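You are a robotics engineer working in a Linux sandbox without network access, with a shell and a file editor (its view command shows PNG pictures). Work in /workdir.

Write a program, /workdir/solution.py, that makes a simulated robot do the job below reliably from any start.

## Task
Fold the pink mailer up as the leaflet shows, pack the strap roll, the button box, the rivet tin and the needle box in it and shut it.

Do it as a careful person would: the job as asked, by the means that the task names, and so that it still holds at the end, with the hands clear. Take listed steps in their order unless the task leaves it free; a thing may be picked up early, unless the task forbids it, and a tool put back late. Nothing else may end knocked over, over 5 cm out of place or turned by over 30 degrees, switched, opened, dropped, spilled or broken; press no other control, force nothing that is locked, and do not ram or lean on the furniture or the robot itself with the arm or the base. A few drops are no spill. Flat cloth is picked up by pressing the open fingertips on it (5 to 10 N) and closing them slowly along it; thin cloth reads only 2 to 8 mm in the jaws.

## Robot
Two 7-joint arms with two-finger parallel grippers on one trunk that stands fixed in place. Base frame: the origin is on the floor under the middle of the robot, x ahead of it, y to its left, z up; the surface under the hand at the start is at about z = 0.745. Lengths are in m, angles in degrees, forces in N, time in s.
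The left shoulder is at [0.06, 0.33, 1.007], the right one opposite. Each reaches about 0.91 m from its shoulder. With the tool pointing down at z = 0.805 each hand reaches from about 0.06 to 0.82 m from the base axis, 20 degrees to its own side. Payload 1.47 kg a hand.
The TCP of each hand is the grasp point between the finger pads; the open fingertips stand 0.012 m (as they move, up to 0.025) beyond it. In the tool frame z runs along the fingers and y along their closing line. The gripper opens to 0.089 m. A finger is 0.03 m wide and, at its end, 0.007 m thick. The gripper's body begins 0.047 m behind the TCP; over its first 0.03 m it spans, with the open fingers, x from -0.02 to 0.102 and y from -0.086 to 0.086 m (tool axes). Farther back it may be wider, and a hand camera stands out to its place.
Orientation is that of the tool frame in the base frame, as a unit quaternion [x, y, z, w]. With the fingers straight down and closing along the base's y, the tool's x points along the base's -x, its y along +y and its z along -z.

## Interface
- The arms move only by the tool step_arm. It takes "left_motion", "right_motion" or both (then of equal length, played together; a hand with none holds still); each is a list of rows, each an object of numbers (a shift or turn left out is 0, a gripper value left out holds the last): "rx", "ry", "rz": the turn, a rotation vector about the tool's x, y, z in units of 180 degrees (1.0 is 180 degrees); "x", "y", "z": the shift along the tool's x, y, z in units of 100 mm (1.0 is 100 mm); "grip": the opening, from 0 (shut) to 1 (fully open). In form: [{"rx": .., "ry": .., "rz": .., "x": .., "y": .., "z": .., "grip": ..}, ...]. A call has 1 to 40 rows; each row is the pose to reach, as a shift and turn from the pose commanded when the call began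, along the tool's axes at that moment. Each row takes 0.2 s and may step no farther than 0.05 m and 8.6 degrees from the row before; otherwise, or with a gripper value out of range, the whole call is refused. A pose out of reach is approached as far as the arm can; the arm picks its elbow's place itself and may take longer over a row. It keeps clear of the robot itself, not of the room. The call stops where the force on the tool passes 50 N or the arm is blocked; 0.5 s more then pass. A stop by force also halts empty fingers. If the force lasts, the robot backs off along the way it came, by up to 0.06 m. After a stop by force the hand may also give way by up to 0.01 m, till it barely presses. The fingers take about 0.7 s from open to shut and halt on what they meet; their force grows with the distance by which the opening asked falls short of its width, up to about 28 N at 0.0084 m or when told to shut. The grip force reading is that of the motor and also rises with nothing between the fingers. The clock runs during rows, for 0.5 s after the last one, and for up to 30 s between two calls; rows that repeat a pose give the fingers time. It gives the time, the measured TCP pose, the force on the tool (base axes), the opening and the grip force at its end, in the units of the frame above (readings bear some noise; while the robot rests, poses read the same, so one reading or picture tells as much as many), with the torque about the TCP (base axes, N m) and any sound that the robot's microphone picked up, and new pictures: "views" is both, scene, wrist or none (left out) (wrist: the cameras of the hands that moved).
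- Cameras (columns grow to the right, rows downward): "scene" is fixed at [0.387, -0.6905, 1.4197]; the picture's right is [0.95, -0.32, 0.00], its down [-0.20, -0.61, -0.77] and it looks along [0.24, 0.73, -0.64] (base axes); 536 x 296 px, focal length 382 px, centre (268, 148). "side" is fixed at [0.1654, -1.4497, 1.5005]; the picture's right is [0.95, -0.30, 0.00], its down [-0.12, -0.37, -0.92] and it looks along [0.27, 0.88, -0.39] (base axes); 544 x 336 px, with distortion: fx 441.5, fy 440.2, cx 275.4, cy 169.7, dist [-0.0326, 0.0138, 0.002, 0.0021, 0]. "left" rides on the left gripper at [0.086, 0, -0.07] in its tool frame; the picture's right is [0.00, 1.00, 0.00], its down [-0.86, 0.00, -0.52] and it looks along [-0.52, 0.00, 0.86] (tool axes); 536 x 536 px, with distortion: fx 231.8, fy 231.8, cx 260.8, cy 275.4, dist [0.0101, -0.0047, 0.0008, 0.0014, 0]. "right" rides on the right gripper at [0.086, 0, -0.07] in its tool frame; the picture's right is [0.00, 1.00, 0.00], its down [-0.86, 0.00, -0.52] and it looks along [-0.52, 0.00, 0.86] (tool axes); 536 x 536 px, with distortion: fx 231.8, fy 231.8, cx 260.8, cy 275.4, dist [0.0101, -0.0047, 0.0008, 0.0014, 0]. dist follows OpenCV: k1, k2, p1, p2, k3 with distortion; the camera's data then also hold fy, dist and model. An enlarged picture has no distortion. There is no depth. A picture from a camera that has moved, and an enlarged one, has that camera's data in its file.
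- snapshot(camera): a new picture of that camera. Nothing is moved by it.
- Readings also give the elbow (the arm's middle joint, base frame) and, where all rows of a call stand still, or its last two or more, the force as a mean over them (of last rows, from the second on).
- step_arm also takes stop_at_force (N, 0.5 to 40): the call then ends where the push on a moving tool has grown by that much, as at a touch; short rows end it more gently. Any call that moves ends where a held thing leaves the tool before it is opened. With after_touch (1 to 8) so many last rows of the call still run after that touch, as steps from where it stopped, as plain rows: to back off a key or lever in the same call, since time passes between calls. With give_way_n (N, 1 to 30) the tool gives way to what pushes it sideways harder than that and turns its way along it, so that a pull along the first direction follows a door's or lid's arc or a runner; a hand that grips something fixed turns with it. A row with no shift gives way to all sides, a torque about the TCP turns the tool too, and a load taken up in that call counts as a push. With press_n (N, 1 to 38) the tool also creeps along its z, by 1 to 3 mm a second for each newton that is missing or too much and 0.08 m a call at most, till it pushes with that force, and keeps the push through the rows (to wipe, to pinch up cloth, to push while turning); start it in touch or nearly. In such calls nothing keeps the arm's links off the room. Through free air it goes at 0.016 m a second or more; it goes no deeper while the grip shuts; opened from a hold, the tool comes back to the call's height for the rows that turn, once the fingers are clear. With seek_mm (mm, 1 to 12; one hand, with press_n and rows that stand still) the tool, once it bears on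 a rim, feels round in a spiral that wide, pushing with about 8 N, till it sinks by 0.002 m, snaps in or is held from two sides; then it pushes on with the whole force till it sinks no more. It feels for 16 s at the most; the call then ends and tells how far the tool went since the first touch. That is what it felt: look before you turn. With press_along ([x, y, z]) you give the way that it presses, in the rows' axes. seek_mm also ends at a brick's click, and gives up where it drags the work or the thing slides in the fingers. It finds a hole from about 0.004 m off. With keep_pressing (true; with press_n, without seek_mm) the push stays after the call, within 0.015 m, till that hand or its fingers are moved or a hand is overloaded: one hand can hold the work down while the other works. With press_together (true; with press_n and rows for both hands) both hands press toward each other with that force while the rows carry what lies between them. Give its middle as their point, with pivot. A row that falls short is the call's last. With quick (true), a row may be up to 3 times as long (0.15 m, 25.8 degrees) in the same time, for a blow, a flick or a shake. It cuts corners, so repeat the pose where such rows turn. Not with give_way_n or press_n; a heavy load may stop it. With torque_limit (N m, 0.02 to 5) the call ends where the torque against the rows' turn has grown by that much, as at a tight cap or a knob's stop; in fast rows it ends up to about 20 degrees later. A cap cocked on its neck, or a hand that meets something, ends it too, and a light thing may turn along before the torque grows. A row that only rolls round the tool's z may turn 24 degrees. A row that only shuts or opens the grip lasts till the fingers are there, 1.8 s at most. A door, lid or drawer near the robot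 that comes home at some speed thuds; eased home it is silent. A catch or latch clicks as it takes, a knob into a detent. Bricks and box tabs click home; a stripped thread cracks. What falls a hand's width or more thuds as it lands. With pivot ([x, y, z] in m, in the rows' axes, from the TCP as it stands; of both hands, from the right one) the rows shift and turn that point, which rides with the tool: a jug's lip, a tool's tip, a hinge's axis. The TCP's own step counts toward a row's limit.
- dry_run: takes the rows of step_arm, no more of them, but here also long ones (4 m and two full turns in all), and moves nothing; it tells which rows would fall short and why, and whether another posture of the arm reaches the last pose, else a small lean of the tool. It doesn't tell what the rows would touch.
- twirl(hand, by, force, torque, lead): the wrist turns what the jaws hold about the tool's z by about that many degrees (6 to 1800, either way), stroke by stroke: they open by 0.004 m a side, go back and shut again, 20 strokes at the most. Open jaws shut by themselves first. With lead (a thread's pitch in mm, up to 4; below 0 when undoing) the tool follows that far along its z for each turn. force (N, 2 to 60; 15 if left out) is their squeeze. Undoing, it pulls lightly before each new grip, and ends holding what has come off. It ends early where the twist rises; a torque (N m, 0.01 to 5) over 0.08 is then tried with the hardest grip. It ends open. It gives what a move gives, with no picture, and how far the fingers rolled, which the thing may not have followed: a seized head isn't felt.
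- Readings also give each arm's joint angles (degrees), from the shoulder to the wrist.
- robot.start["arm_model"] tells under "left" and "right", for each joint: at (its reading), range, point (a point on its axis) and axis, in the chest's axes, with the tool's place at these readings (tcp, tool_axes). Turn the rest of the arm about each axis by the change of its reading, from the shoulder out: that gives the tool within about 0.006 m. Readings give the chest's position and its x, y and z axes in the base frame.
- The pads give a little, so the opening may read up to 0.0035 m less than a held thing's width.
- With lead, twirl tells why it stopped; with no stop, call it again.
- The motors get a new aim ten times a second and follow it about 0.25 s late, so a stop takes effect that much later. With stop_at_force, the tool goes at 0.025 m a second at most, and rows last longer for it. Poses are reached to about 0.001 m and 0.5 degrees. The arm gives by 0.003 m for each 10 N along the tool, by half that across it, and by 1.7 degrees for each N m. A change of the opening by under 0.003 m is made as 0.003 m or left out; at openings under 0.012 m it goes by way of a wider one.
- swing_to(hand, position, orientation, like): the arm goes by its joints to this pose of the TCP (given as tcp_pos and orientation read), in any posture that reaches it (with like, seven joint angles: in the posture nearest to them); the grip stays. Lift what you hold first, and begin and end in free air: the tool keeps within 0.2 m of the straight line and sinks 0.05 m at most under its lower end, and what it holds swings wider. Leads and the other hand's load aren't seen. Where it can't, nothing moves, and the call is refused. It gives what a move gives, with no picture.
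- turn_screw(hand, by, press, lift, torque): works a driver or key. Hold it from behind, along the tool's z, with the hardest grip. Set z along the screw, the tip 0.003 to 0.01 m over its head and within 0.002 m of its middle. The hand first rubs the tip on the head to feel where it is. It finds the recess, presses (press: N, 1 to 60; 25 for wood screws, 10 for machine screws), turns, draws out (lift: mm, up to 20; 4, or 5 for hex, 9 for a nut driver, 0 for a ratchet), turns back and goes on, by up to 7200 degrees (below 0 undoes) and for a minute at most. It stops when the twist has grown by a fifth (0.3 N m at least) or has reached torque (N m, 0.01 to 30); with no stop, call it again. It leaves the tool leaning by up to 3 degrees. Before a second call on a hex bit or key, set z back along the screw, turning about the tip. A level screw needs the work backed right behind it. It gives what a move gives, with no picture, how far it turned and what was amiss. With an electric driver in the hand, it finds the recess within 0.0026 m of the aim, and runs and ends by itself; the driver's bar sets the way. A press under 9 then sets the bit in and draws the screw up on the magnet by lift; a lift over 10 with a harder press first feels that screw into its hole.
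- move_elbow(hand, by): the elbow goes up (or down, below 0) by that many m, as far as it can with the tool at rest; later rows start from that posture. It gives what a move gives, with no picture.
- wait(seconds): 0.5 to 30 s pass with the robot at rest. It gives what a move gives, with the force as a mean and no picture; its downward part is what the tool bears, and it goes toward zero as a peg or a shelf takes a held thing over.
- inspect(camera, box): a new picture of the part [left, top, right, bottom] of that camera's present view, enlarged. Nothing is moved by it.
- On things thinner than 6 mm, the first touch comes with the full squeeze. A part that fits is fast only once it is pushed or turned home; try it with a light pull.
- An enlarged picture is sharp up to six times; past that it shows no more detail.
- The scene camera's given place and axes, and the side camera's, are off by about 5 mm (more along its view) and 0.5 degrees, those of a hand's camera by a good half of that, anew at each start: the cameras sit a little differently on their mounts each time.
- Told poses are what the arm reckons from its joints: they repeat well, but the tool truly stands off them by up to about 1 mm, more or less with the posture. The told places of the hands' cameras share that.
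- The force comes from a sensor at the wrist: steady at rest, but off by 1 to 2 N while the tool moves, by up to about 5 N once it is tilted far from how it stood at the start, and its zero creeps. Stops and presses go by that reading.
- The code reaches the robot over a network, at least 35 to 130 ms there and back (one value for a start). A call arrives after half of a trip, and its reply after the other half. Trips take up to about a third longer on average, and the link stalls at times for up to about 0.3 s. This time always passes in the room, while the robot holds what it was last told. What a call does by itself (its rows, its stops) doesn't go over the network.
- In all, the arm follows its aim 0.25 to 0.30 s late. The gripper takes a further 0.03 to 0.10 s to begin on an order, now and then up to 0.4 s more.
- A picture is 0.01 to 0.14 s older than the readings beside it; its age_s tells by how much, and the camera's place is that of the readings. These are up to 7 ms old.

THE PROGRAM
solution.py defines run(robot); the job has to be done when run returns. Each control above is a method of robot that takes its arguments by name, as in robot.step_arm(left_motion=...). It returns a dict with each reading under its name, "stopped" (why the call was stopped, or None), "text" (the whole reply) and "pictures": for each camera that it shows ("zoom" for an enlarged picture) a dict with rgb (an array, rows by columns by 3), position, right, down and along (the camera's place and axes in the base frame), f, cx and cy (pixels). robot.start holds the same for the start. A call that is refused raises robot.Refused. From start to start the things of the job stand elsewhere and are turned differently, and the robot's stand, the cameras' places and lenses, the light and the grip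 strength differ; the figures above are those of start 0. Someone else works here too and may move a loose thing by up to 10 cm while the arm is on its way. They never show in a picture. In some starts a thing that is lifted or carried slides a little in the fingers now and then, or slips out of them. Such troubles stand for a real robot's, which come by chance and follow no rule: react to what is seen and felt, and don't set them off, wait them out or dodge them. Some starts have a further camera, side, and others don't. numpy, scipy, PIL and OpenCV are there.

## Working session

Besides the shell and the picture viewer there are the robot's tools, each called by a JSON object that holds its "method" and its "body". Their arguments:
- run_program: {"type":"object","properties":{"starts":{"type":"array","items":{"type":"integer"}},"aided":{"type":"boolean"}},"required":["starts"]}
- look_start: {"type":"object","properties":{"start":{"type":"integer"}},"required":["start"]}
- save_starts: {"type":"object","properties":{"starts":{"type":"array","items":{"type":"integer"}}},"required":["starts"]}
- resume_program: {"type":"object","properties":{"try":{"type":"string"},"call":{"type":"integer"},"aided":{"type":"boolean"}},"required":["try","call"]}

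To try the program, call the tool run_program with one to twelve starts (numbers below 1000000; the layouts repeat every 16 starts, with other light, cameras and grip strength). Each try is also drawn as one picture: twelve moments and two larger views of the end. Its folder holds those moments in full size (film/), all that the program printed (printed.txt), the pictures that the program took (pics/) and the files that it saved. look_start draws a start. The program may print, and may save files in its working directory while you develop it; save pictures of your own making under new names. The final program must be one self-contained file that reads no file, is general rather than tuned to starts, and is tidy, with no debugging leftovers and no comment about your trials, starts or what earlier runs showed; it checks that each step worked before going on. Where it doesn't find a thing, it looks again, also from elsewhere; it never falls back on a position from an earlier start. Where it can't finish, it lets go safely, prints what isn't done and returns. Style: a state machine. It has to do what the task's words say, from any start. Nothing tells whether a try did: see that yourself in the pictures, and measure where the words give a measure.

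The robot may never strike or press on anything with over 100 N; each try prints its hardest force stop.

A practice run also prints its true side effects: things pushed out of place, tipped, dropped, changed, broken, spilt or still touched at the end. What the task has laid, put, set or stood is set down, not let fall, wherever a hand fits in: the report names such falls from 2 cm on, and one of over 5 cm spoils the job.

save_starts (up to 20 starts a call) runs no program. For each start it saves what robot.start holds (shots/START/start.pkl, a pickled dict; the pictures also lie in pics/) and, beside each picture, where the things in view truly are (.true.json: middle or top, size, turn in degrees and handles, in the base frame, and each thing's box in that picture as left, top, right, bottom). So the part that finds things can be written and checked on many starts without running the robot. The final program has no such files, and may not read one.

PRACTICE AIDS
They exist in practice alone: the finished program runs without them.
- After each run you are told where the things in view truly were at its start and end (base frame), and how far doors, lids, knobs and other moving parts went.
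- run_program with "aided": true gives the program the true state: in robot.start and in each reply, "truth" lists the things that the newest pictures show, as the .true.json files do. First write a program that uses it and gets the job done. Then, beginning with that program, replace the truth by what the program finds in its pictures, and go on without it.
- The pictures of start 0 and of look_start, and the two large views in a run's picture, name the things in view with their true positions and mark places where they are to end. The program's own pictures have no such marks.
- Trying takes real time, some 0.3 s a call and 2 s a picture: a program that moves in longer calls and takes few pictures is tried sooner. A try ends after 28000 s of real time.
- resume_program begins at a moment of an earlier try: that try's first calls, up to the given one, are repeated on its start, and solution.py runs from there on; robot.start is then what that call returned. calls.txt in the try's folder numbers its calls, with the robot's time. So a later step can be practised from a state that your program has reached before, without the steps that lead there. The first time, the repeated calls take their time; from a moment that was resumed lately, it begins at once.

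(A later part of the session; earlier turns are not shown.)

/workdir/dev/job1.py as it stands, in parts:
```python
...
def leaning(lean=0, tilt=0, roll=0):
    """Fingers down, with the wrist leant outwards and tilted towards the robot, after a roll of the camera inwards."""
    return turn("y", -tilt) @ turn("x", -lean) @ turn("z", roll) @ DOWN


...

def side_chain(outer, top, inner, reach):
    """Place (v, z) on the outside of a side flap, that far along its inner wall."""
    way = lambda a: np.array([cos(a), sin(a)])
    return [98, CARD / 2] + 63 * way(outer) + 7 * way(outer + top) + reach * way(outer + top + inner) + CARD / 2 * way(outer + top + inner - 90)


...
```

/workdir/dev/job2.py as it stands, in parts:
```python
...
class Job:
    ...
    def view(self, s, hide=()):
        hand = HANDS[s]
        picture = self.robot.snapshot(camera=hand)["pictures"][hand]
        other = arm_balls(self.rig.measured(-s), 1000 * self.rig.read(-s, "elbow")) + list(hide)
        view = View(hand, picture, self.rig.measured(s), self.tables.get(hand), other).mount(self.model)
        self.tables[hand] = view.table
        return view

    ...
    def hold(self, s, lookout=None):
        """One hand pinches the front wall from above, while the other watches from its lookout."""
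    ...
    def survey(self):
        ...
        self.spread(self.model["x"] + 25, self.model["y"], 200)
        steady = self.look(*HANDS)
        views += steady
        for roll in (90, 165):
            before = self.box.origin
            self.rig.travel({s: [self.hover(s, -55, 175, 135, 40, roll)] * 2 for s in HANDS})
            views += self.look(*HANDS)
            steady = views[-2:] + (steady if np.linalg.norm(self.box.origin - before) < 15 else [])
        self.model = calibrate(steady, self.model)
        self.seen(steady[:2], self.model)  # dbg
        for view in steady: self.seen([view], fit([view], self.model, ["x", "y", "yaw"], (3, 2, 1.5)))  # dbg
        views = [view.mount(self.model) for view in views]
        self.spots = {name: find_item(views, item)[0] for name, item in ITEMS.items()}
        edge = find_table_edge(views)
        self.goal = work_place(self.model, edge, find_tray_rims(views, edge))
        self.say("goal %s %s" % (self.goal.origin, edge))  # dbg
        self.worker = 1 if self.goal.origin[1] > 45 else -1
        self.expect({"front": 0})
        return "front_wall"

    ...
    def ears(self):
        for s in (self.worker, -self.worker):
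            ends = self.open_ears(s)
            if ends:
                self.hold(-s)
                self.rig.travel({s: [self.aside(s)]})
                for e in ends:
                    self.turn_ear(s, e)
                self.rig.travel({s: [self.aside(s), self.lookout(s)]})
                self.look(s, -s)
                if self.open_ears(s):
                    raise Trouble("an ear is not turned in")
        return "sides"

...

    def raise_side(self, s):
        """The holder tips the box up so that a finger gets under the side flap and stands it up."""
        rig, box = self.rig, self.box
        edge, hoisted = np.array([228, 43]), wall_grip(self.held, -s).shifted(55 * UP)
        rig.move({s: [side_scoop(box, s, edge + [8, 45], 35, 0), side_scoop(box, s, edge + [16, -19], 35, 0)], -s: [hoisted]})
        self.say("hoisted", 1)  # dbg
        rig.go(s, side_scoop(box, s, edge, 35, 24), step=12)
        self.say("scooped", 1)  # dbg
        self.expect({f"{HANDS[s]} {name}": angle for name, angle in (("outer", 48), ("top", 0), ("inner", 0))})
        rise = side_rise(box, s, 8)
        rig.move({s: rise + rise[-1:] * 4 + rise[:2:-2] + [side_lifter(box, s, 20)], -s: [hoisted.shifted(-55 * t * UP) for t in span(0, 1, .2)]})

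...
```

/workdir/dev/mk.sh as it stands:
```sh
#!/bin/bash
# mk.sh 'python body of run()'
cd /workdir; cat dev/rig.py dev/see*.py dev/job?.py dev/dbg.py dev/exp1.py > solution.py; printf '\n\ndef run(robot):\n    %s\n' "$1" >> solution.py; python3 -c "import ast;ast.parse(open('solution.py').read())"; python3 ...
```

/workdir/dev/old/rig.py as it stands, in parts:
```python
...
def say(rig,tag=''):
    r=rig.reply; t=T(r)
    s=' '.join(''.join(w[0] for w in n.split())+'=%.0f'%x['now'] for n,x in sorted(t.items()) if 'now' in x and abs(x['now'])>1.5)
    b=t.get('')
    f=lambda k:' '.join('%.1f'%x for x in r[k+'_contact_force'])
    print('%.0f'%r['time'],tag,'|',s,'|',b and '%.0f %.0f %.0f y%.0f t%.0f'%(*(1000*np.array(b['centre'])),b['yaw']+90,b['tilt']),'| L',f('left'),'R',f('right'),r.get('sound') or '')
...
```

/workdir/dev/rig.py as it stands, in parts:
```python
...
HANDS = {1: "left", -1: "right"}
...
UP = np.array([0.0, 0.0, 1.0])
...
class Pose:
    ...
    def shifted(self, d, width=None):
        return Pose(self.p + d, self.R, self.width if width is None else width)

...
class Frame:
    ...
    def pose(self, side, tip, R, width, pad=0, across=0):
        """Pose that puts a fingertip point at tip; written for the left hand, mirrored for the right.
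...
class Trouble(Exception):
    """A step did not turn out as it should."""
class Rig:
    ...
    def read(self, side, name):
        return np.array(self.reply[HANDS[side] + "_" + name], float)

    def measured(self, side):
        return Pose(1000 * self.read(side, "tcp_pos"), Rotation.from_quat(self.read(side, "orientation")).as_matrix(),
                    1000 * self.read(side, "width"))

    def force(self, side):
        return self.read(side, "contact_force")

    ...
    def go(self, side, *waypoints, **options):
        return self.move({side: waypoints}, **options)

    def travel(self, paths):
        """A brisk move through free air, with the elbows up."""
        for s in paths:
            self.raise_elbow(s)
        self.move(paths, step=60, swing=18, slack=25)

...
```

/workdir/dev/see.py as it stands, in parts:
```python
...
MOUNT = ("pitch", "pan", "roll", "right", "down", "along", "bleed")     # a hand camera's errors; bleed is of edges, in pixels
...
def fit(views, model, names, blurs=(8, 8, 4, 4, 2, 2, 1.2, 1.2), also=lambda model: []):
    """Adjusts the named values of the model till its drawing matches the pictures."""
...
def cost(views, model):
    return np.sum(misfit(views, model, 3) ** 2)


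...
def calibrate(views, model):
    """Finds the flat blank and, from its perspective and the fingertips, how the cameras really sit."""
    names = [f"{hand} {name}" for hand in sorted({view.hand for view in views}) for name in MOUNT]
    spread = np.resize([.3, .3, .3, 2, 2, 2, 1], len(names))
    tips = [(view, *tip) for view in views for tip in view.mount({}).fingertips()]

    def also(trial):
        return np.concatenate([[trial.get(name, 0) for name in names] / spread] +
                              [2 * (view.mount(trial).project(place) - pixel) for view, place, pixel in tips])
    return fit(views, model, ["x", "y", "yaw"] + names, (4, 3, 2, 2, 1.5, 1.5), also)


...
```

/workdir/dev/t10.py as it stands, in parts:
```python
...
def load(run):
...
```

View /tmp/m.png

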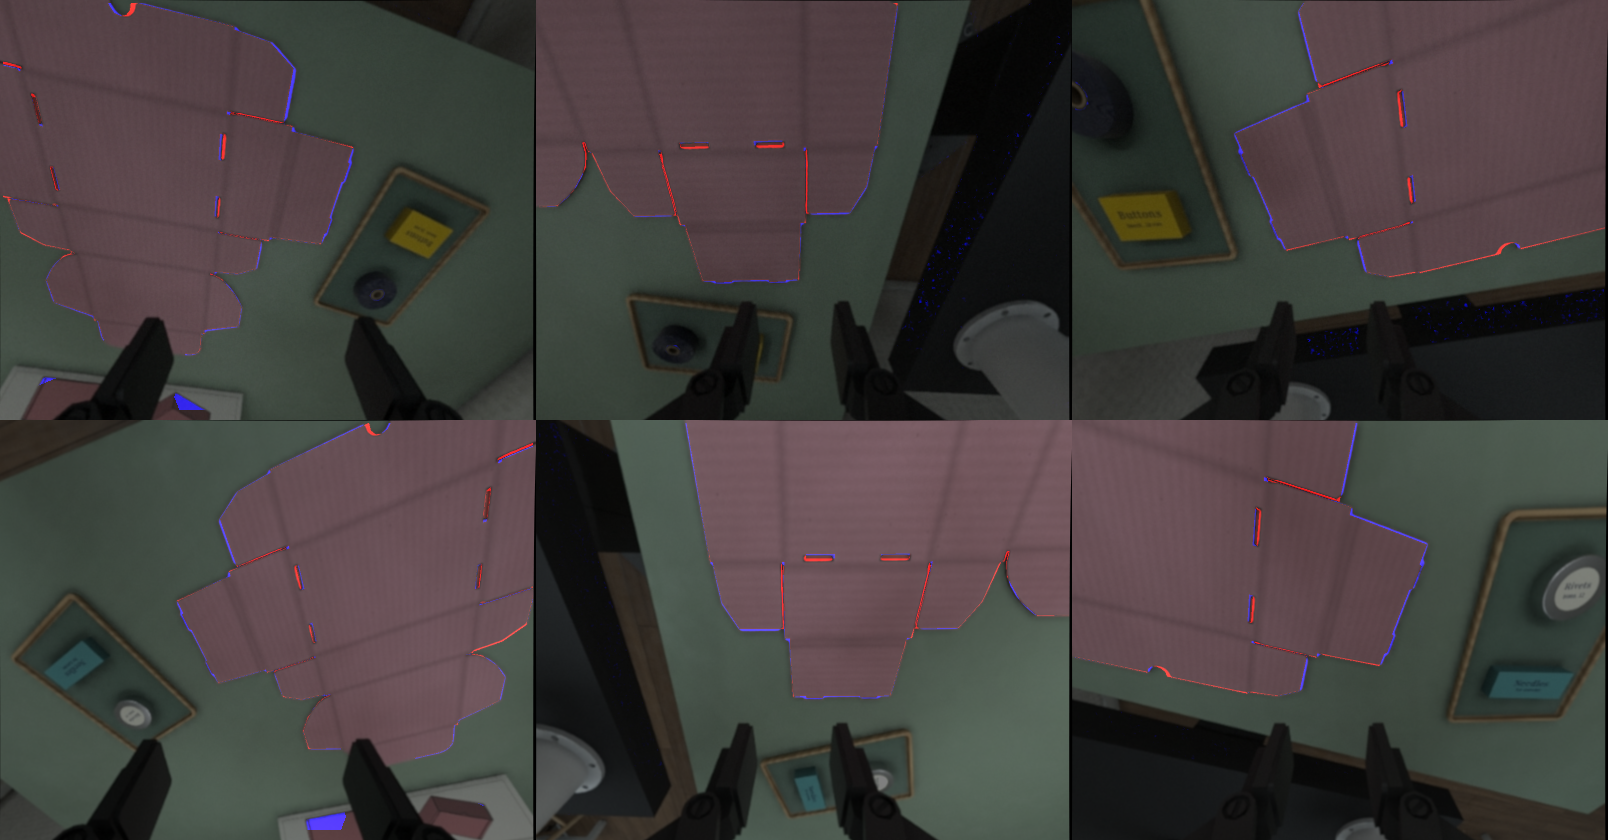

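```bash
cd /workdir; cat > /tmp/a.py <<'E'
exec(open('/workdir/dev/t10.py').read())
for run in sys.argv[1:]:
    V,m0,t=load(run); print(run)
    for h in('left','right'):
        W=[v for v in V if v.hand==h]; m=calibrate(W,m0); m=calibrate(W,m)
        print('  ',h[0],np.round([m[h+' '+n] for n in MOUNT],2).tolist(),'err %.1f %.1f yaw %.2f'%(m['x']-t[0],m['y']-t[1],m['yaw']),[round(cost([v],m)) for v in W],[np.round([ (k:=fit([v],m,['x','y','yaw'],(3,2,1.5)))['x']-t[0],k['y']-t[1]],1).tolist() for v in W])
E
python3 /tmp/a.py 059_start1 059_start2 059_start3 059_start4 059_start7 059_start9
```

```text
059_start1
   l [0.47, -0.22, 0.5, 1.02, 0.91, -0.2, -0.52] err -0.9 0.5 yaw 4.27 [167, 39, 25] [[-0.8, 0.4], [-1.3, 0.1], [-0.8, 0.7]]
   r [-0.04, 0.13, -0.01, 1.86, -1.29, 0.24, -0.48] err -1.6 -4.0 yaw 4.71 [377, 37, 24] [[-1.3, -3.6], [-1.9, -3.8], [-1.3, -4.2]]
059_start2
   l [0.01, 0.22, 0.11, -0.81, 2.08, 6.15, -0.73] err -0.2 0.7 yaw -16.60 [31, 42, 48] [[-0.2, 0.6], [-0.0, 0.7], [-0.3, 0.9]]
   r [0.11, -0.36, -0.66, -0.79, 0.89, 3.36, -0.67] err -0.9 -2.6 yaw -16.25 [73, 135, 71] [[-0.5, -2.7], [-1.5, -2.2], [-1.0, -3.0]]
059_start3
   l [0.41, -0.4, 0.67, 0.38, -1.32, -1.45, -0.62] err 0.2 0.1 yaw 32.18 [99, 117, 74] [[0.6, 0.1], [-0.3, -0.8], [0.2, 0.6]]
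   r [-0.29, -0.49, 0.23, 1.12, 2.01, 1.59, -1.0] err 3.1 -1.7 yaw 32.16 [261, 1417, 36] [[3.1, -1.7], [3.1, -1.9], [2.9, -2.0]]
059_start4
   l [-0.15, 0.01, 0.5, 0.0, 1.43, 3.87, -1.12] err -0.5 1.1 yaw 5.12 [49, 50, 178] [[-0.4, 1.0], [-0.5, 1.2], [-0.7, 1.3]]
   r [-0.05, 0.3, -0.04, -0.98, 2.08, 2.48, -0.91] err -1.2 -2.1 yaw 5.10 [88, 40, 33] [[-1.2, -1.9], [-1.4, -1.9], [-1.2, -2.2]]
059_start7
   l [0.29, -0.25, 0.52, -0.07, -0.21, 2.81, -0.84] err -1.5 0.3 yaw 9.69 [101, 46, 35] [[-1.0, 0.2], [-1.7, -0.1], [-1.2, 0.7]]
   r [0.09, -0.19, 0.17, -2.1, 0.97, 9.65, -0.63] err 1.1 -1.0 yaw 10.54 [95, 44, 31] [[1.1, -1.0], [0.9, -1.1], [1.0, -1.0]]
059_start9
   l [-0.3, 0.15, 0.07, -0.17, -0.23, -1.87, -0.97] err 1.1 1.2 yaw -28.99 [228, 44, 24] [[1.0, 1.0], [1.1, 1.5], [1.2, 1.1]]
   r [0.03, -0.21, 0.32, 1.32, 2.65, -1.84, -0.84] err -0.5 -0.4 yaw -29.40 [347, 46, 28] [[-0.3, -0.3], [-0.5, -0.2], [-0.6, -0.5]]
```

```bash
cd /workdir/dev; python3 - <<'E'
s=open('job2.py').read()
s=s.replace('''        self.model = calibrate(steady, self.model)
''','''        for hand in HANDS.values():
            self.model = calibrate([view for view in steady if view.hand == hand], self.model)
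''')
s=s.replace('''        for view in steady: self.seen([view], fit([view], self.model, ["x", "y", "yaw"], (3, 2, 1.5)))  # dbg
''','''        self.say("mounts " + str([round(float(self.model[h + " " + n]), 1) for h in HANDS.values() for n in MOUNT]))  # dbg
''')
s=s.replace('''                self.hold(-s)
                self.raise_side(s)
''','''                self.hold(-s)
                self.feel_corner(s)
                self.raise_side(s)
''')
s=s.replace('''    def raise_side(self, s):
''','''    def feel_corner(self, s):
        """Finds the box's side by touch, since rolling a wall over needs more precision than the pictures give."""
        rig, box = self.rig, self.box
        outward = box.R @ [0, s, 0]
        rig.travel({s: [corner_feeler(box, s, 30).shifted(45 * UP), corner_feeler(box, s, 12)]})
        if not rig.go(s, corner_feeler(box, s, -12), step=1.2, stop_at_force=3):
            raise Trouble("the box's corner was not felt")
        error = (rig.measured(s).p - corner_feeler(box, s, 0).p + .15 * rig.force(s)) @ outward
        self.say("FELT %.1f -> y %.1f" % (error, (box.origin + error * outward)[1]))  # dbg
        self.model["x"], self.model["y"] = (box.origin + error * outward)[:2]
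        rig.go(s, corner_feeler(self.box, s, 15), corner_feeler(self.box, s, 40).shifted(45 * UP))

    def raise_side(self, s):
''')
open('job2.py','w').write(s)
s=open('job1.py').read()
s=s.replace('''def side_chain(''','''def corner_feeler(box, s, gap):
    """Shut fingers with the back of the inner tip against the crease between the front wall and its ear."""
    return box.pose(s, [-68, 103.4 + gap, 36], leaning(12, 12, 180), 0)


def side_chain(''',1)
open('job1.py','w').write(s)
s=open('see.py').read()
s=s.replace('''    """Finds the flat blank and, from its perspective and the fingertips, how the cameras really sit."""
    names = [f"{hand} {name}" for hand in sorted({view.hand for view in views}) for name in MOUNT]
    spread = np.resize([.3, .3, .3, 2, 2, 2, 1], len(names))
''','''    """Finds the flat blank and, from its perspective and the fingertips, how the camera of these views really sits."""
    names = [f"{views[0].hand} {name}" for name in MOUNT]
    spread = np.array([.3, .3, .3, 2, 2, 2, 1])
''').replace('names, (4, 3, 2, 2, 1.5, 1.5), also)','names, (4, 4, 3, 3, 2, 2, 1.5, 1.5, 1.5), also)')
open('see.py','w').write(s)
E
cd ..; dev/mk.sh 'drive(robot, until="pack")'
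```

```text
(no output)
```

{"method": "run_program", "body": {"starts": [1,2,8,12,14], "aided": true}}

```text
start 1: the program ran to its end; ended at 516 s after 293 calls; force stops 4, the hardest at 55 N; side effects: none; picture: runs/060_start1/film.png
truly, at the start (base frame, m): pink mailer middle [0.422, 0.03, 0.746], turned -85.0 degrees; strap roll middle [0.502, 0.355, 0.76], turned -93.0 degrees; pink mailer inside top [0.426, 0.03, 0.748], turned -85.0 degrees; button box middle [0.412, 0.365, 0.759], turned -99.0 degrees; rivet tin middle [0.503, -0.32, 0.759], turned -67.0 degrees; needle box middle [0.418, -0.35, 0.758], turned -73.0 degrees; pink mailer right inner wall middle [0.437, -0.169, 0.746], turned to 0.0 degrees (shut 90.0, open 0.0); pink mailer right wall top middle [0.435, -0.135, 0.746], turned to 0.0 degrees (shut 90.0, open 0.0); pink mailer right outer wall middle [0.432, -0.1, 0.746], turned to 0.0 degrees (shut 90.0, open 0.0); pink mailer right back ear middle [0.523, -0.085, 0.746], turned to 0.0 degrees (shut 90.0, open 0.0); pink mailer right front ear middle [0.34, -0.1, 0.746], turned to -0.0 degrees (shut 90.0, open 0.0); notions tray middle [0.461, -0.335, 0.75], turned -70.0 degrees; pink mailer right lid wing middle [0.615, -0.066, 0.746], turned to 0.0 degrees (shut 90.0, open 0.0); pink mailer left wall top middle [0.409, 0.194, 0.746], turned to 0.0 degrees (shut 90.0, open 0.0); pink mailer left inner wall middle [0.406, 0.228, 0.746], turned to 0.0 degrees (shut 90.0, open 0.0); pink mailer left outer wall middle [0.411, 0.159, 0.746], turned to 0.0 degrees (shut 90.0, open 0.0)
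truly, at the end (base frame, m): pink mailer middle [0.456, 0.029, 0.746], turned -82.0 degrees; strap roll middle [0.502, 0.355, 0.76], turned -93.0 degrees; pink mailer inside top [0.46, 0.029, 0.748], turned -82.0 degrees; button box middle [0.412, 0.365, 0.759], turned -99.0 degrees; rivet tin middle [0.503, -0.32, 0.759], turned -67.0 degrees; needle box middle [0.418, -0.35, 0.758], turned -73.0 degrees; pink mailer left lid wing middle [0.501, 0.146, 0.87], turned to 1.2 degrees (shut 90.0, open 0.0); pink mailer left wall top middle [0.443, 0.123, 0.81], turned to 90.2 degrees (shut 90.0, open 0.0); notions tray middle [0.461, -0.335, 0.75], turned -70.0 degrees; pink mailer right wall top middle [0.474, -0.107, 0.799], turned to 54.0 degrees (shut 90.0, open 0.0); pink mailer left front ear middle [0.408, 0.118, 0.777], turned to 89.5 degrees (shut 90.0, open 0.0); pink mailer left outer wall middle [0.443, 0.126, 0.778], turned to 89.6 degrees (shut 90.0, open 0.0); pink mailer right lid wing middle [0.531, -0.072, 0.87], turned to 0.5 degrees (shut 90.0, open 0.0); pink mailer left inner wall middle [0.443, 0.119, 0.778], turned to 89.1 degrees (shut 90.0, open 0.0); pink mailer right inner wall middle [0.47, -0.076, 0.809], turned to 61.3 degrees (shut 90.0, open 0.0); pink mailer left back ear middle [0.477, 0.128, 0.777], turned to 89.5 degrees (shut 90.0, open 0.0)
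truly, parts that move: pink mailer right inner wall turns from 90 (shut) to 0 (open) degrees: 0 at the start, 0 to 121.5 on the way, 61.3 at the end; pink mailer right wall top turns from 90 (shut) to 0 (open) degrees: 0 at the start, 0 to 99.3 on the way, 54 at the end; pink mailer right outer wall turns from 90 (shut) to 0 (open) degrees: 0 at the start, -0.2 to 90.4 on the way, 57.5 at the end; pink mailer right back ear turns from 90 (shut) to 0 (open) degrees: 0 at the start, -24 to 148.5 on the way, 100.1 at the end; pink mailer right front ear turns from 90 (shut) to 0 (open) degrees: -0 at the start, -0.2 to 161.6 on the way, 87.7 at the end; pink mailer right lid wing turns from 90 (shut) to 0 (open) degrees: 0 at the start, 0 to 0.7 on the way, 0.5 at the end; pink mailer left wall top turns from 90 (shut) to 0 (open) degrees: 0 at the start, -0.2 to 91.8 on the way, 90.2 at the end; pink mailer left inner wall turns from 90 (shut) to 0 (open) degrees: 0 at the start, -0.1 to 109.6 on the way, 89.1 at the end
   SHORT stopped in row 5 (left hand): the force on the tool passed its limit at 50 N (the readings are from after the stop); the commanded pose is now the measured one [array([ 112.,    7.,  -65.,  150.,  111.,    9., -155.]), array([  2.,  23.,  12., 103.,  14.,  67.,  -9.])] [array([-1.1, -3.2, -0.5]), array([ 0. , -1.4, -0.3])]
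60 back_wall TROUBLE a hand ran into something
354 sides TROUBLE the tabs of a side wall do not click in
   SHORT stopped in row 5 (right hand): the force on the tool passed its limit at 50 N (the readings are from after the stop); the commanded pose is now the measured one [array([  18.,    4.,   19.,  148.,   59.,   19., -103.]), array([ 23.,   8.,  11., 140., -24.,  23.,  52.])] [array([ 1.1, -1.4,  0.2]), array([-0.2,  0.5,  3.2])]
422 sides TROUBLE a hand ran into something
   SHORT stopped in row 3 (right hand): the force on the tool passed its limit at 50 N (the readings are from after the stop); the commanded pose is now the measured one [array([  42.,    3.,   -4.,  148.,   61.,   20., -104.]), array([-12.,  -7.,  46., 155.,  35.,  16.,  -3.])] [array([ 0.7,  0.7, -0.1]), array([-0.1, -1.7,  2.7])]
453 sides TROUBLE a hand ran into something
   SHORT stopped in row 17 (right hand): the force on the tool passed its limit at 55 N (the readings are from after the stop); the commanded pose is now the measured one [array([  42.,    2.,   -4.,  149.,   62.,   18., -102.]), array([ 36.,   1.,  -4., 147.,  19.,  16.,   6.])] [array([ 0.5,  1. , -1.4]), array([-0.2, -0.6,  6.3])]
504 sides TROUBLE a hand ran into something
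Not done: rolling the side walls over; packing the button box, needle box, strap roll, rivet tin; checking the contents; folding the lid's wings; folding the tuck flap; shutting the lid.

start 2: the program ran to its end; ended at 155 s after 107 calls; force stops 0; side effects: none; picture: runs/060_start2/film.png
truly, at the start (base frame, m): pink mailer middle [0.436, 0.052, 0.746], turned -107.0 degrees; strap roll middle [0.542, 0.392, 0.76], turned -82.0 degrees; pink mailer inside top [0.44, 0.051, 0.748], turned -107.0 degrees; button box middle [0.452, 0.384, 0.759], turned -88.0 degrees; rivet tin middle [0.551, -0.307, 0.759], turned -69.0 degrees; needle box middle [0.466, -0.335, 0.758], turned -75.0 degrees; pink mailer right inner wall middle [0.379, -0.139, 0.746], turned to 0.0 degrees (shut 90.0, open 0.0); pink mailer right wall top middle [0.389, -0.106, 0.746], turned to 0.0 degrees (shut 90.0, open 0.0); pink mailer right back ear middle [0.489, -0.092, 0.746], turned to 0.0 degrees (shut 90.0, open 0.0); pink mailer right outer wall middle [0.399, -0.073, 0.746], turned to 0.0 degrees (shut 90.0, open 0.0); pink mailer left inner wall middle [0.493, 0.243, 0.746], turned to 0.0 degrees (shut 90.0, open 0.0); pink mailer left wall top middle [0.483, 0.21, 0.746], turned to 0.0 degrees (shut 90.0, open 0.0); pink mailer left outer wall middle [0.473, 0.176, 0.746], turned to 0.0 degrees (shut 90.0, open 0.0); pink mailer left front ear middle [0.383, 0.195, 0.746], turned to -0.0 degrees (shut 90.0, open 0.0); pink mailer right lid wing middle [0.582, -0.107, 0.746], turned to 0.0 degrees (shut 90.0, open 0.0); trim tray middle [0.497, 0.388, 0.75], turned -85.0 degrees
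truly, at the end (base frame, m): pink mailer middle [0.586, 0.025, 0.747], turned -92.0 degrees; strap roll middle [0.542, 0.392, 0.76], turned -82.0 degrees; pink mailer inside top [0.59, 0.025, 0.748], turned -92.0 degrees; button box middle [0.452, 0.384, 0.759], turned -88.0 degrees; rivet tin middle [0.551, -0.307, 0.759], turned -69.0 degrees; needle box middle [0.466, -0.335, 0.758], turned -75.0 degrees; pink mailer left inner wall middle [0.595, 0.224, 0.747], turned to 0.0 degrees (shut 90.0, open 0.0); pink mailer right inner wall middle [0.578, -0.174, 0.747], turned to 0.2 degrees (shut 90.0, open 0.0); notions tray middle [0.508, -0.321, 0.75], turned -72.0 degrees; pink mailer left front ear middle [0.523, 0.151, 0.776], turned to -0.1 degrees (shut 90.0, open 0.0); pink mailer right front ear middle [0.513, -0.094, 0.776], turned to -0.1 degrees (shut 90.0, open 0.0); pink mailer left wall top middle [0.594, 0.19, 0.747], turned to 0.0 degrees (shut 90.0, open 0.0); trim tray middle [0.497, 0.388, 0.75], turned -85.0 degrees; pink mailer right wall top middle [0.579, -0.139, 0.747], turned to 0.2 degrees (shut 90.0, open 0.0); pink mailer left outer wall middle [0.592, 0.155, 0.747], turned to 0.4 degrees (shut 90.0, open 0.0); pink mailer right outer wall middle [0.581, -0.105, 0.747], turned to 0.1 degrees (shut 90.0, open 0.0)
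truly, parts that move: pink mailer right inner wall turns from 90 (shut) to 0 (open) degrees: 0 at the start, 0 to 0.2 on the way, 0.2 at the end; pink mailer right wall top turns from 90 (shut) to 0 (open) degrees: 0 at the start, 0 to 0.2 on the way, 0.2 at the end; pink mailer right back ear turns from 90 (shut) to 0 (open) degrees: 0 at the start, 0 to 43.1 on the way, 18.8 at the end; pink mailer right outer wall turns from 90 (shut) to 0 (open) degrees: 0 at the start, -0.1 to 0.7 on the way, 0.1 at the end; pink mailer left inner wall turns from 90 (shut) to 0 (open) degrees: 0 at the start, 0 to 0 on the way, 0 at the end; pink mailer left wall top turns from 90 (shut) to 0 (open) degrees: 0 at the start, 0 to 0.1 on the way, 0 at the end; pink mailer left outer wall turns from 90 (shut) to 0 (open) degrees: 0 at the start, 0 to 0.4 on the way, 0.4 at the end; pink mailer left front ear turns from 90 (shut) to 0 (open) degrees: -0 at the start, -0.1 to -0 on the way, -0.1 at the end
, approached as far as the arm can: row 4 (row 4: joint 7 at its end (1 is at the shoulder); short by 0.028 m and 1.0 degrees) [array([ -40.,   82.,   97.,  133.,   88.,  -66., -176.]), array([-40., -21.,  52., 133.,  19.,  62., -70.])] [array([0. , 0.6, 0.1]), array([0. , 0.3, 0.1])]
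80 recover TROUBLE a pose is out of reach
   SHORT left hand out of reach, approached as far as the arm can: row 3 (row 3: joint 7 at its end (1 is at the shoulder); short by 0.027 m and 1.0 degrees) [array([ -41.,   84.,   99.,  134.,   88.,  -69., -176.]), array([-40., -21.,  52., 133.,  19.,  62., -70.])] [array([-0.3,  0.7,  0.3]), array([-0.4,  0.1, -0.1])]
   SHORT left hand out of reach, approached as far as the arm can: row 1 (row 1: joint 7 at its end (1 is at the shoulder); short by 0.03 m and 3.0 degrees) [array([ -43.,   76.,   97.,  134.,   93.,  -63., -175.]), array([-40., -21.,  52., 133.,  19.,  62., -70.])] [array([-0.2,  1. ,  0. ]), array([ 0. ,  0.4, -0.1])]
   SHORT right hand out of reach, approached as far as the arm can: row 6 (row 6: the arm is stretched; short by 0.013 m and 7.0 degrees) [array([ -37.,   33.,   72.,  150.,   36.,  -29., -120.]), array([ -2.,  76.,  44.,  24., -11., 105.,   5.])] [array([-1.1,  2.2,  0.2]), array([ 0.6, -0.1, -0.1])]
107 back_wall TROUBLE a pose is out of reach
   SHORT right hand out of reach, approached as far as the arm can: row 3 (row 3: the arm is stretched; short by 0.036 m and 0.0 degrees) [array([ -37.,   33.,   72.,  150.,   36.,  -29., -120.]), array([ -2.,  76.,  44.,  24., -11., 105.,   5.])] [array([-1. ,  2. ,  0.3]), array([ 0.6, -0.1, -0.2])]
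   SHORT right hand out of reach, approached as far as the arm can: row 6 (row 6: the arm is stretched; short by 0.014 m and 8.0 degrees) [array([ 115.,   68.,  -86.,  144.,  125.,   61., -146.]), array([  1.,  75.,  24.,  22.,   7., 106.,   0.])] [array([-1.2,  1.6,  0.2]), array([0.7, 0. , 0.3])]
140 back_wall TROUBLE a pose is out of reach
   SHORT right hand out of reach, approached as far as the arm can: row 3 (row 3: the arm is stretched; short by 0.036 m and 0.0 degrees) [array([ 115.,   68.,  -86.,  144.,  125.,   61., -146.]), array([  1.,  74.,  24.,  22.,   7., 106.,   0.])] [array([-1.4,  1.8,  0.3]), array([0.7, 0.2, 0. ])]
Not done: raising the back wall; turning the ears in; rolling the side walls over; packing the button box, needle box, strap roll, rivet tin; checking the contents; folding the lid's wings; folding the tuck flap; shutting the lid.

start 8: the program ran to its end; ended at 346 s after 202 calls; force stops 0; side effects: none; picture: runs/060_start8/film.png
truly, at the start (base frame, m): pink mailer middle [0.445, -0.045, 0.746], turned -104.0 degrees; strap roll middle [0.545, 0.335, 0.76], turned -70.0 degrees; pink mailer inside top [0.449, -0.046, 0.748], turned -104.0 degrees; button box middle [0.459, 0.308, 0.759], turned -75.0 degrees; rivet tin middle [0.562, -0.34, 0.759], turned -78.0 degrees; needle box middle [0.474, -0.355, 0.758], turned -83.0 degrees; pink mailer right inner wall middle [0.398, -0.239, 0.746], turned to 0.0 degrees (shut 90.0, open 0.0); pink mailer right wall top middle [0.406, -0.206, 0.746], turned to 0.0 degrees (shut 90.0, open 0.0); pink mailer left front ear middle [0.384, 0.095, 0.746], turned to -0.0 degrees (shut 90.0, open 0.0); pink mailer right outer wall middle [0.414, -0.172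, 0.746], turned to 0.0 degrees (shut 90.0, open 0.0); pink mailer right back ear middle [0.505, -0.186, 0.746], turned to 0.0 degrees (shut 90.0, open 0.0); notions tray middle [0.518, -0.348, 0.75], turned -80.0 degrees; pink mailer left wall top middle [0.483, 0.115, 0.746], turned to 0.0 degrees (shut 90.0, open 0.0); pink mailer left outer wall middle [0.475, 0.081, 0.746], turned to 0.0 degrees (shut 90.0, open 0.0); pink mailer left inner wall middle [0.491, 0.148, 0.746], turned to 0.0 degrees (shut 90.0, open 0.0); pink mailer right front ear middle [0.327, -0.143, 0.746], turned to -0.0 degrees (shut 90.0, open 0.0)
truly, at the end (base frame, m): pink mailer middle [0.49, -0.023, 0.746], turned -85.0 degrees; strap roll middle [0.545, 0.335, 0.76], turned -70.0 degrees; pink mailer inside top [0.494, -0.022, 0.748], turned -85.0 degrees; button box middle [0.459, 0.308, 0.759], turned -75.0 degrees; rivet tin middle [0.562, -0.34, 0.759], turned -78.0 degrees; needle box middle [0.474, -0.355, 0.758], turned -83.0 degrees; pink mailer left wall top middle [0.481, 0.072, 0.809], turned to 92.8 degrees (shut 90.0, open 0.0); pink mailer left front ear middle [0.447, 0.069, 0.777], turned to 89.5 degrees (shut 90.0, open 0.0); pink mailer front wall middle [0.428, -0.028, 0.778], turned to 88.9 degrees (shut 90.0, open 0.0); pink mailer left inner wall middle [0.482, 0.068, 0.778], turned to 86.5 degrees (shut 90.0, open 0.0); pink mailer right wall top middle [0.499, -0.118, 0.81], turned to 89.5 degrees (shut 90.0, open 0.0); pink mailer left outer wall middle [0.481, 0.075, 0.778], turned to 89.6 degrees (shut 90.0, open 0.0); pink mailer right lid wing middle [0.563, -0.127, 0.87], turned to 0.2 degrees (shut 90.0, open 0.0); pink mailer lid middle [0.553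, -0.017, 0.869], turned to 0.5 degrees (shut 90.0, open 0.0); pink mailer left lid wing middle [0.542, 0.093, 0.87], turned to 1.3 degrees (shut 90.0, open 0.0); pink mailer right front ear middle [0.464, -0.121, 0.777], turned to 89.5 degrees (shut 90.0, open 0.0)
truly, parts that move: pink mailer right inner wall turns from 90 (shut) to 0 (open) degrees: 0 at the start, 0 to 108.8 on the way, 90 at the end; pink mailer right wall top turns from 90 (shut) to 0 (open) degrees: 0 at the start, 0 to 99.4 on the way, 89.5 at the end; pink mailer left front ear turns from 90 (shut) to 0 (open) degrees: -0 at the start, -0.2 to 169.9 on the way, 89.5 at the end; pink mailer right outer wall turns from 90 (shut) to 0 (open) degrees: 0 at the start, 0 to 90.4 on the way, 90.4 at the end; pink mailer right back ear turns from 90 (shut) to 0 (open) degrees: 0 at the start, -23.7 to 153.1 on the way, 90 at the end; pink mailer left wall top turns from 90 (shut) to 0 (open) degrees: 0 at the start, 0 to 94 on the way, 92.8 at the end; pink mailer left outer wall turns from 90 (shut) to 0 (open) degrees: 0 at the start, 0 to 90.4 on the way, 89.6 at the end; pink mailer left inner wall turns from 90 (shut) to 0 (open) degrees: 0 at the start, 0 to 108 on the way, 86.5 at the end
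30 front_wall TROUBLE the front wall's edge was not felt
61 front_wall TROUBLE the front wall's edge was not felt

start 12: the program ran to its end; ended at 540 s after 277 calls; force stops 1, the hardest at 52 N; side effects: none; picture: runs/060_start12/film.png
truly, at the start (base frame, m): pink mailer middle [0.487, 0.047, 0.746], turned -76.0 degrees; strap roll middle [0.541, 0.429, 0.76], turned -83.0 degrees; pink mailer inside top [0.491, 0.048, 0.748], turned -76.0 degrees; button box middle [0.451, 0.422, 0.759], turned -88.0 degrees; rivet tin middle [0.551, -0.266, 0.759], turned -74.0 degrees; needle box middle [0.463, -0.287, 0.758], turned -80.0 degrees; pink mailer right front ear middle [0.427, -0.094, 0.746], turned to -0.0 degrees (shut 90.0, open 0.0); pink mailer right outer wall middle [0.518, -0.08, 0.746], turned to 0.0 degrees (shut 90.0, open 0.0); pink mailer right wall top middle [0.526, -0.113, 0.746], turned to 0.0 degrees (shut 90.0, open 0.0); pink mailer right inner wall middle [0.534, -0.147, 0.746], turned to 0.0 degrees (shut 90.0, open 0.0); pink mailer front wall middle [0.397, 0.025, 0.746], turned to 0.0 degrees (shut 90.0, open 0.0); pink mailer left inner wall middle [0.44, 0.24, 0.746], turned to 0.0 degrees (shut 90.0, open 0.0); pink mailer right back ear middle [0.605, -0.05, 0.746], turned to 0.0 degrees (shut 90.0, open 0.0); pink mailer left wall top middle [0.448, 0.207, 0.746], turned to 0.0 degrees (shut 90.0, open 0.0); notions tray middle [0.507, -0.277, 0.75], turned -77.0 degrees; pink mailer left outer wall middle [0.456, 0.173, 0.746], turned to 0.0 degrees (shut 90.0, open 0.0)
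truly, at the end (base frame, m): pink mailer middle [0.489, 0.093, 0.746], turned -93.0 degrees; strap roll middle [0.541, 0.429, 0.76], turned -83.0 degrees; pink mailer inside top [0.493, 0.093, 0.748], turned -93.0 degrees; button box middle [0.451, 0.422, 0.759], turned -88.0 degrees; rivet tin middle [0.551, -0.266, 0.759], turned -74.0 degrees; needle box middle [0.463, -0.287, 0.758], turned -80.0 degrees; pink mailer right lid wing middle [0.564, -0.022, 0.869], turned to 1.1 degrees (shut 90.0, open 0.0); trim tray middle [0.496, 0.426, 0.75], turned -86.0 degrees; pink mailer right wall top middle [0.481, -0.065, 0.758], turned to 127.2 degrees (shut 90.0, open 0.0); pink mailer left inner wall middle [0.499, 0.292, 0.747], turned to 0.0 degrees (shut 90.0, open 0.0); pink mailer left lid wing middle [0.575, 0.199, 0.869], turned to 0.1 degrees (shut 90.0, open 0.0); pink mailer right front ear middle [0.443, 0.002, 0.782], turned to 94.6 degrees (shut 90.0, open 0.0); pink mailer left wall top middle [0.497, 0.257, 0.747], turned to 0.1 degrees (shut 90.0, open 0.0); pink mailer left front ear middle [0.453, 0.19, 0.782], turned to 88.4 degrees (shut 90.0, open 0.0); pink mailer right inner wall middle [0.483, -0.032, 0.755], turned to 54.5 degrees (shut 90.0, open 0.0); pink mailer right outer wall middle [0.483, -0.037, 0.751], turned to 8.3 degrees (shut 90.0, open 0.0)
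truly, parts that move: pink mailer right front ear turns from 90 (shut) to 0 (open) degrees: -0 at the start, -0.2 to 169 on the way, 94.6 at the end; pink mailer right outer wall turns from 90 (shut) to 0 (open) degrees: 0 at the start, -1.6 to 90.5 on the way, 8.3 at the end; pink mailer right wall top turns from 90 (shut) to 0 (open) degrees: 0 at the start, 0 to 159.4 on the way, 127.2 at the end; pink mailer right inner wall turns from 90 (shut) to 0 (open) degrees: 0 at the start, -38.5 to 109.7 on the way, 54.5 at the end; pink mailer front wall turns from 90 (shut) to 0 (open) degrees: 0 at the start, 0 to 134.3 on the way, 77.4 at the end; pink mailer left inner wall turns from 90 (shut) to 0 (open) degrees: 0 at the start, 0 to 0 on the way, 0 at the end; pink mailer right back ear turns from 90 (shut) to 0 (open) degrees: 0 at the start, -11.2 to 155.7 on the way, 83.8 at the end; pink mailer left wall top turns from 90 (shut) to 0 (open) degrees: 0 at the start, 0 to 0.1 on the way, 0.1 at the end
242 sides TROUBLE the tabs of a side wall do not click in
   SHORT stopped in row 17 (right hand): the force on the tool passed its limit at 52 N (the readings are from after the stop); the commanded pose is now the measured one [array([   3.,    4.,   17.,  146.,   48.,   29., -115.]), array([ 41.,  11.,  -1., 133.,  -3.,  21.,  46.])] [array([-0.2,  1.9,  2. ]), array([ 0.6, -2. ,  3.7])]
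306 sides TROUBLE a hand ran into something
410 sides TROUBLE the tabs of a side wall do not click in
527 sides TROUBLE the tabs of a side wall do not click in
Not done: rolling the side walls over; packing the button box, needle box, strap roll, rivet tin; checking the contents; folding the lid's wings; folding the tuck flap; shutting the lid.

start 14: the program ran to its end; ended at 287 s after 150 calls; force stops 0; side effects: none; picture: runs/060_start14/film.png
truly, at the start (base frame, m): pink mailer middle [0.564, 0.084, 0.746], turned -67.0 degrees; strap roll middle [0.64, 0.409, 0.76], turned -82.0 degrees; pink mailer inside top [0.567, 0.086, 0.748], turned -67.0 degrees; button box middle [0.55, 0.4, 0.759], turned -87.0 degrees; rivet tin middle [0.636, -0.301, 0.759], turned -104.0 degrees; needle box middle [0.549, -0.275, 0.758], turned -109.0 degrees; pink mailer left inner wall middle [0.487, 0.268, 0.746], turned to 0.0 degrees (shut 90.0, open 0.0); pink mailer left wall top middle [0.5, 0.236, 0.746], turned to 0.0 degrees (shut 90.0, open 0.0); pink mailer left outer wall middle [0.514, 0.204, 0.746], turned to 0.0 degrees (shut 90.0, open 0.0); pink mailer left front ear middle [0.432, 0.162, 0.746], turned to -0.0 degrees (shut 90.0, open 0.0); pink mailer right front ear middle [0.526, -0.064, 0.746], turned to -0.0 degrees (shut 90.0, open 0.0); pink mailer left back ear middle [0.601, 0.232, 0.746], turned to 0.0 degrees (shut 90.0, open 0.0); trim tray middle [0.595, 0.405, 0.75], turned -85.0 degrees; pink mailer front wall middle [0.478, 0.048, 0.746], turned to 0.0 degrees (shut 90.0, open 0.0); pink mailer right wall top middle [0.627, -0.068, 0.746], turned to 0.0 degrees (shut 90.0, open 0.0); pink mailer right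 outer wall middle [0.614, -0.036, 0.746], turned to 0.0 degrees (shut 90.0, open 0.0)
truly, at the end (base frame, m): pink mailer middle [0.491, 0.066, 0.746], turned -95.0 degrees; strap roll middle [0.64, 0.409, 0.76], turned -82.0 degrees; pink mailer inside top [0.495, 0.066, 0.748], turned -95.0 degrees; button box middle [0.55, 0.4, 0.759], turned -87.0 degrees; rivet tin middle [0.636, -0.301, 0.759], turned -104.0 degrees; needle box middle [0.549, -0.275, 0.758], turned -109.0 degrees; pink mailer right wall top middle [0.482, -0.028, 0.81], turned to 87.1 degrees (shut 90.0, open 0.0); pink mailer front wall middle [0.429, 0.072, 0.778], turned to 88.9 degrees (shut 90.0, open 0.0); pink mailer right front ear middle [0.448, -0.025, 0.777], turned to 89.5 degrees (shut 90.0, open 0.0); pink mailer right inner wall middle [0.483, -0.025, 0.779], turned to 92.2 degrees (shut 90.0, open 0.0); pink mailer right outer wall middle [0.482, -0.032, 0.778], turned to 89.6 degrees (shut 90.0, open 0.0); pink mailer left wall top middle [0.499, 0.161, 0.81], turned to 90.4 degrees (shut 90.0, open 0.0); pink mailer left lid wing middle [0.563, 0.171, 0.87], turned to 0.1 degrees (shut 90.0, open 0.0); pink mailer lid middle [0.553, 0.061, 0.869], turned to 0.5 degrees (shut 90.0, open 0.0); pink mailer right lid wing middle [0.543, -0.049, 0.87], turned to 1.3 degrees (shut 90.0, open 0.0); pink mailer left front ear middle [0.465, 0.164, 0.777], turned to 89.5 degrees (shut 90.0, open 0.0)
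truly, parts that move: pink mailer left inner wall turns from 90 (shut) to 0 (open) degrees: 0 at the start, 0 to 109.1 on the way, 89 at the end; pink mailer left wall top turns from 90 (shut) to 0 (open) degrees: 0 at the start, 0 to 99.2 on the way, 90.4 at the end; pink mailer left outer wall turns from 90 (shut) to 0 (open) degrees: 0 at the start, 0 to 90.4 on the way, 90.4 at the end; pink mailer left front ear turns from 90 (shut) to 0 (open) degrees: -0 at the start, -0 to 164.3 on the way, 89.5 at the end; pink mailer right front ear turns from 90 (shut) to 0 (open) degrees: -0 at the start, -0 to 166.7 on the way, 89.5 at the end; pink mailer left back ear turns from 90 (shut) to 0 (open) degrees: 0 at the start, -24 to 153 on the way, 90 at the end; pink mailer front wall turns from 90 (shut) to 0 (open) degrees: 0 at the start, 0 to 134.1 on the way, 88.9 at the end; pink mailer right wall top turns from 90 (shut) to 0 (open) degrees: 0 at the start, 0 to 92.6 on the way, 87.1 at the end
```

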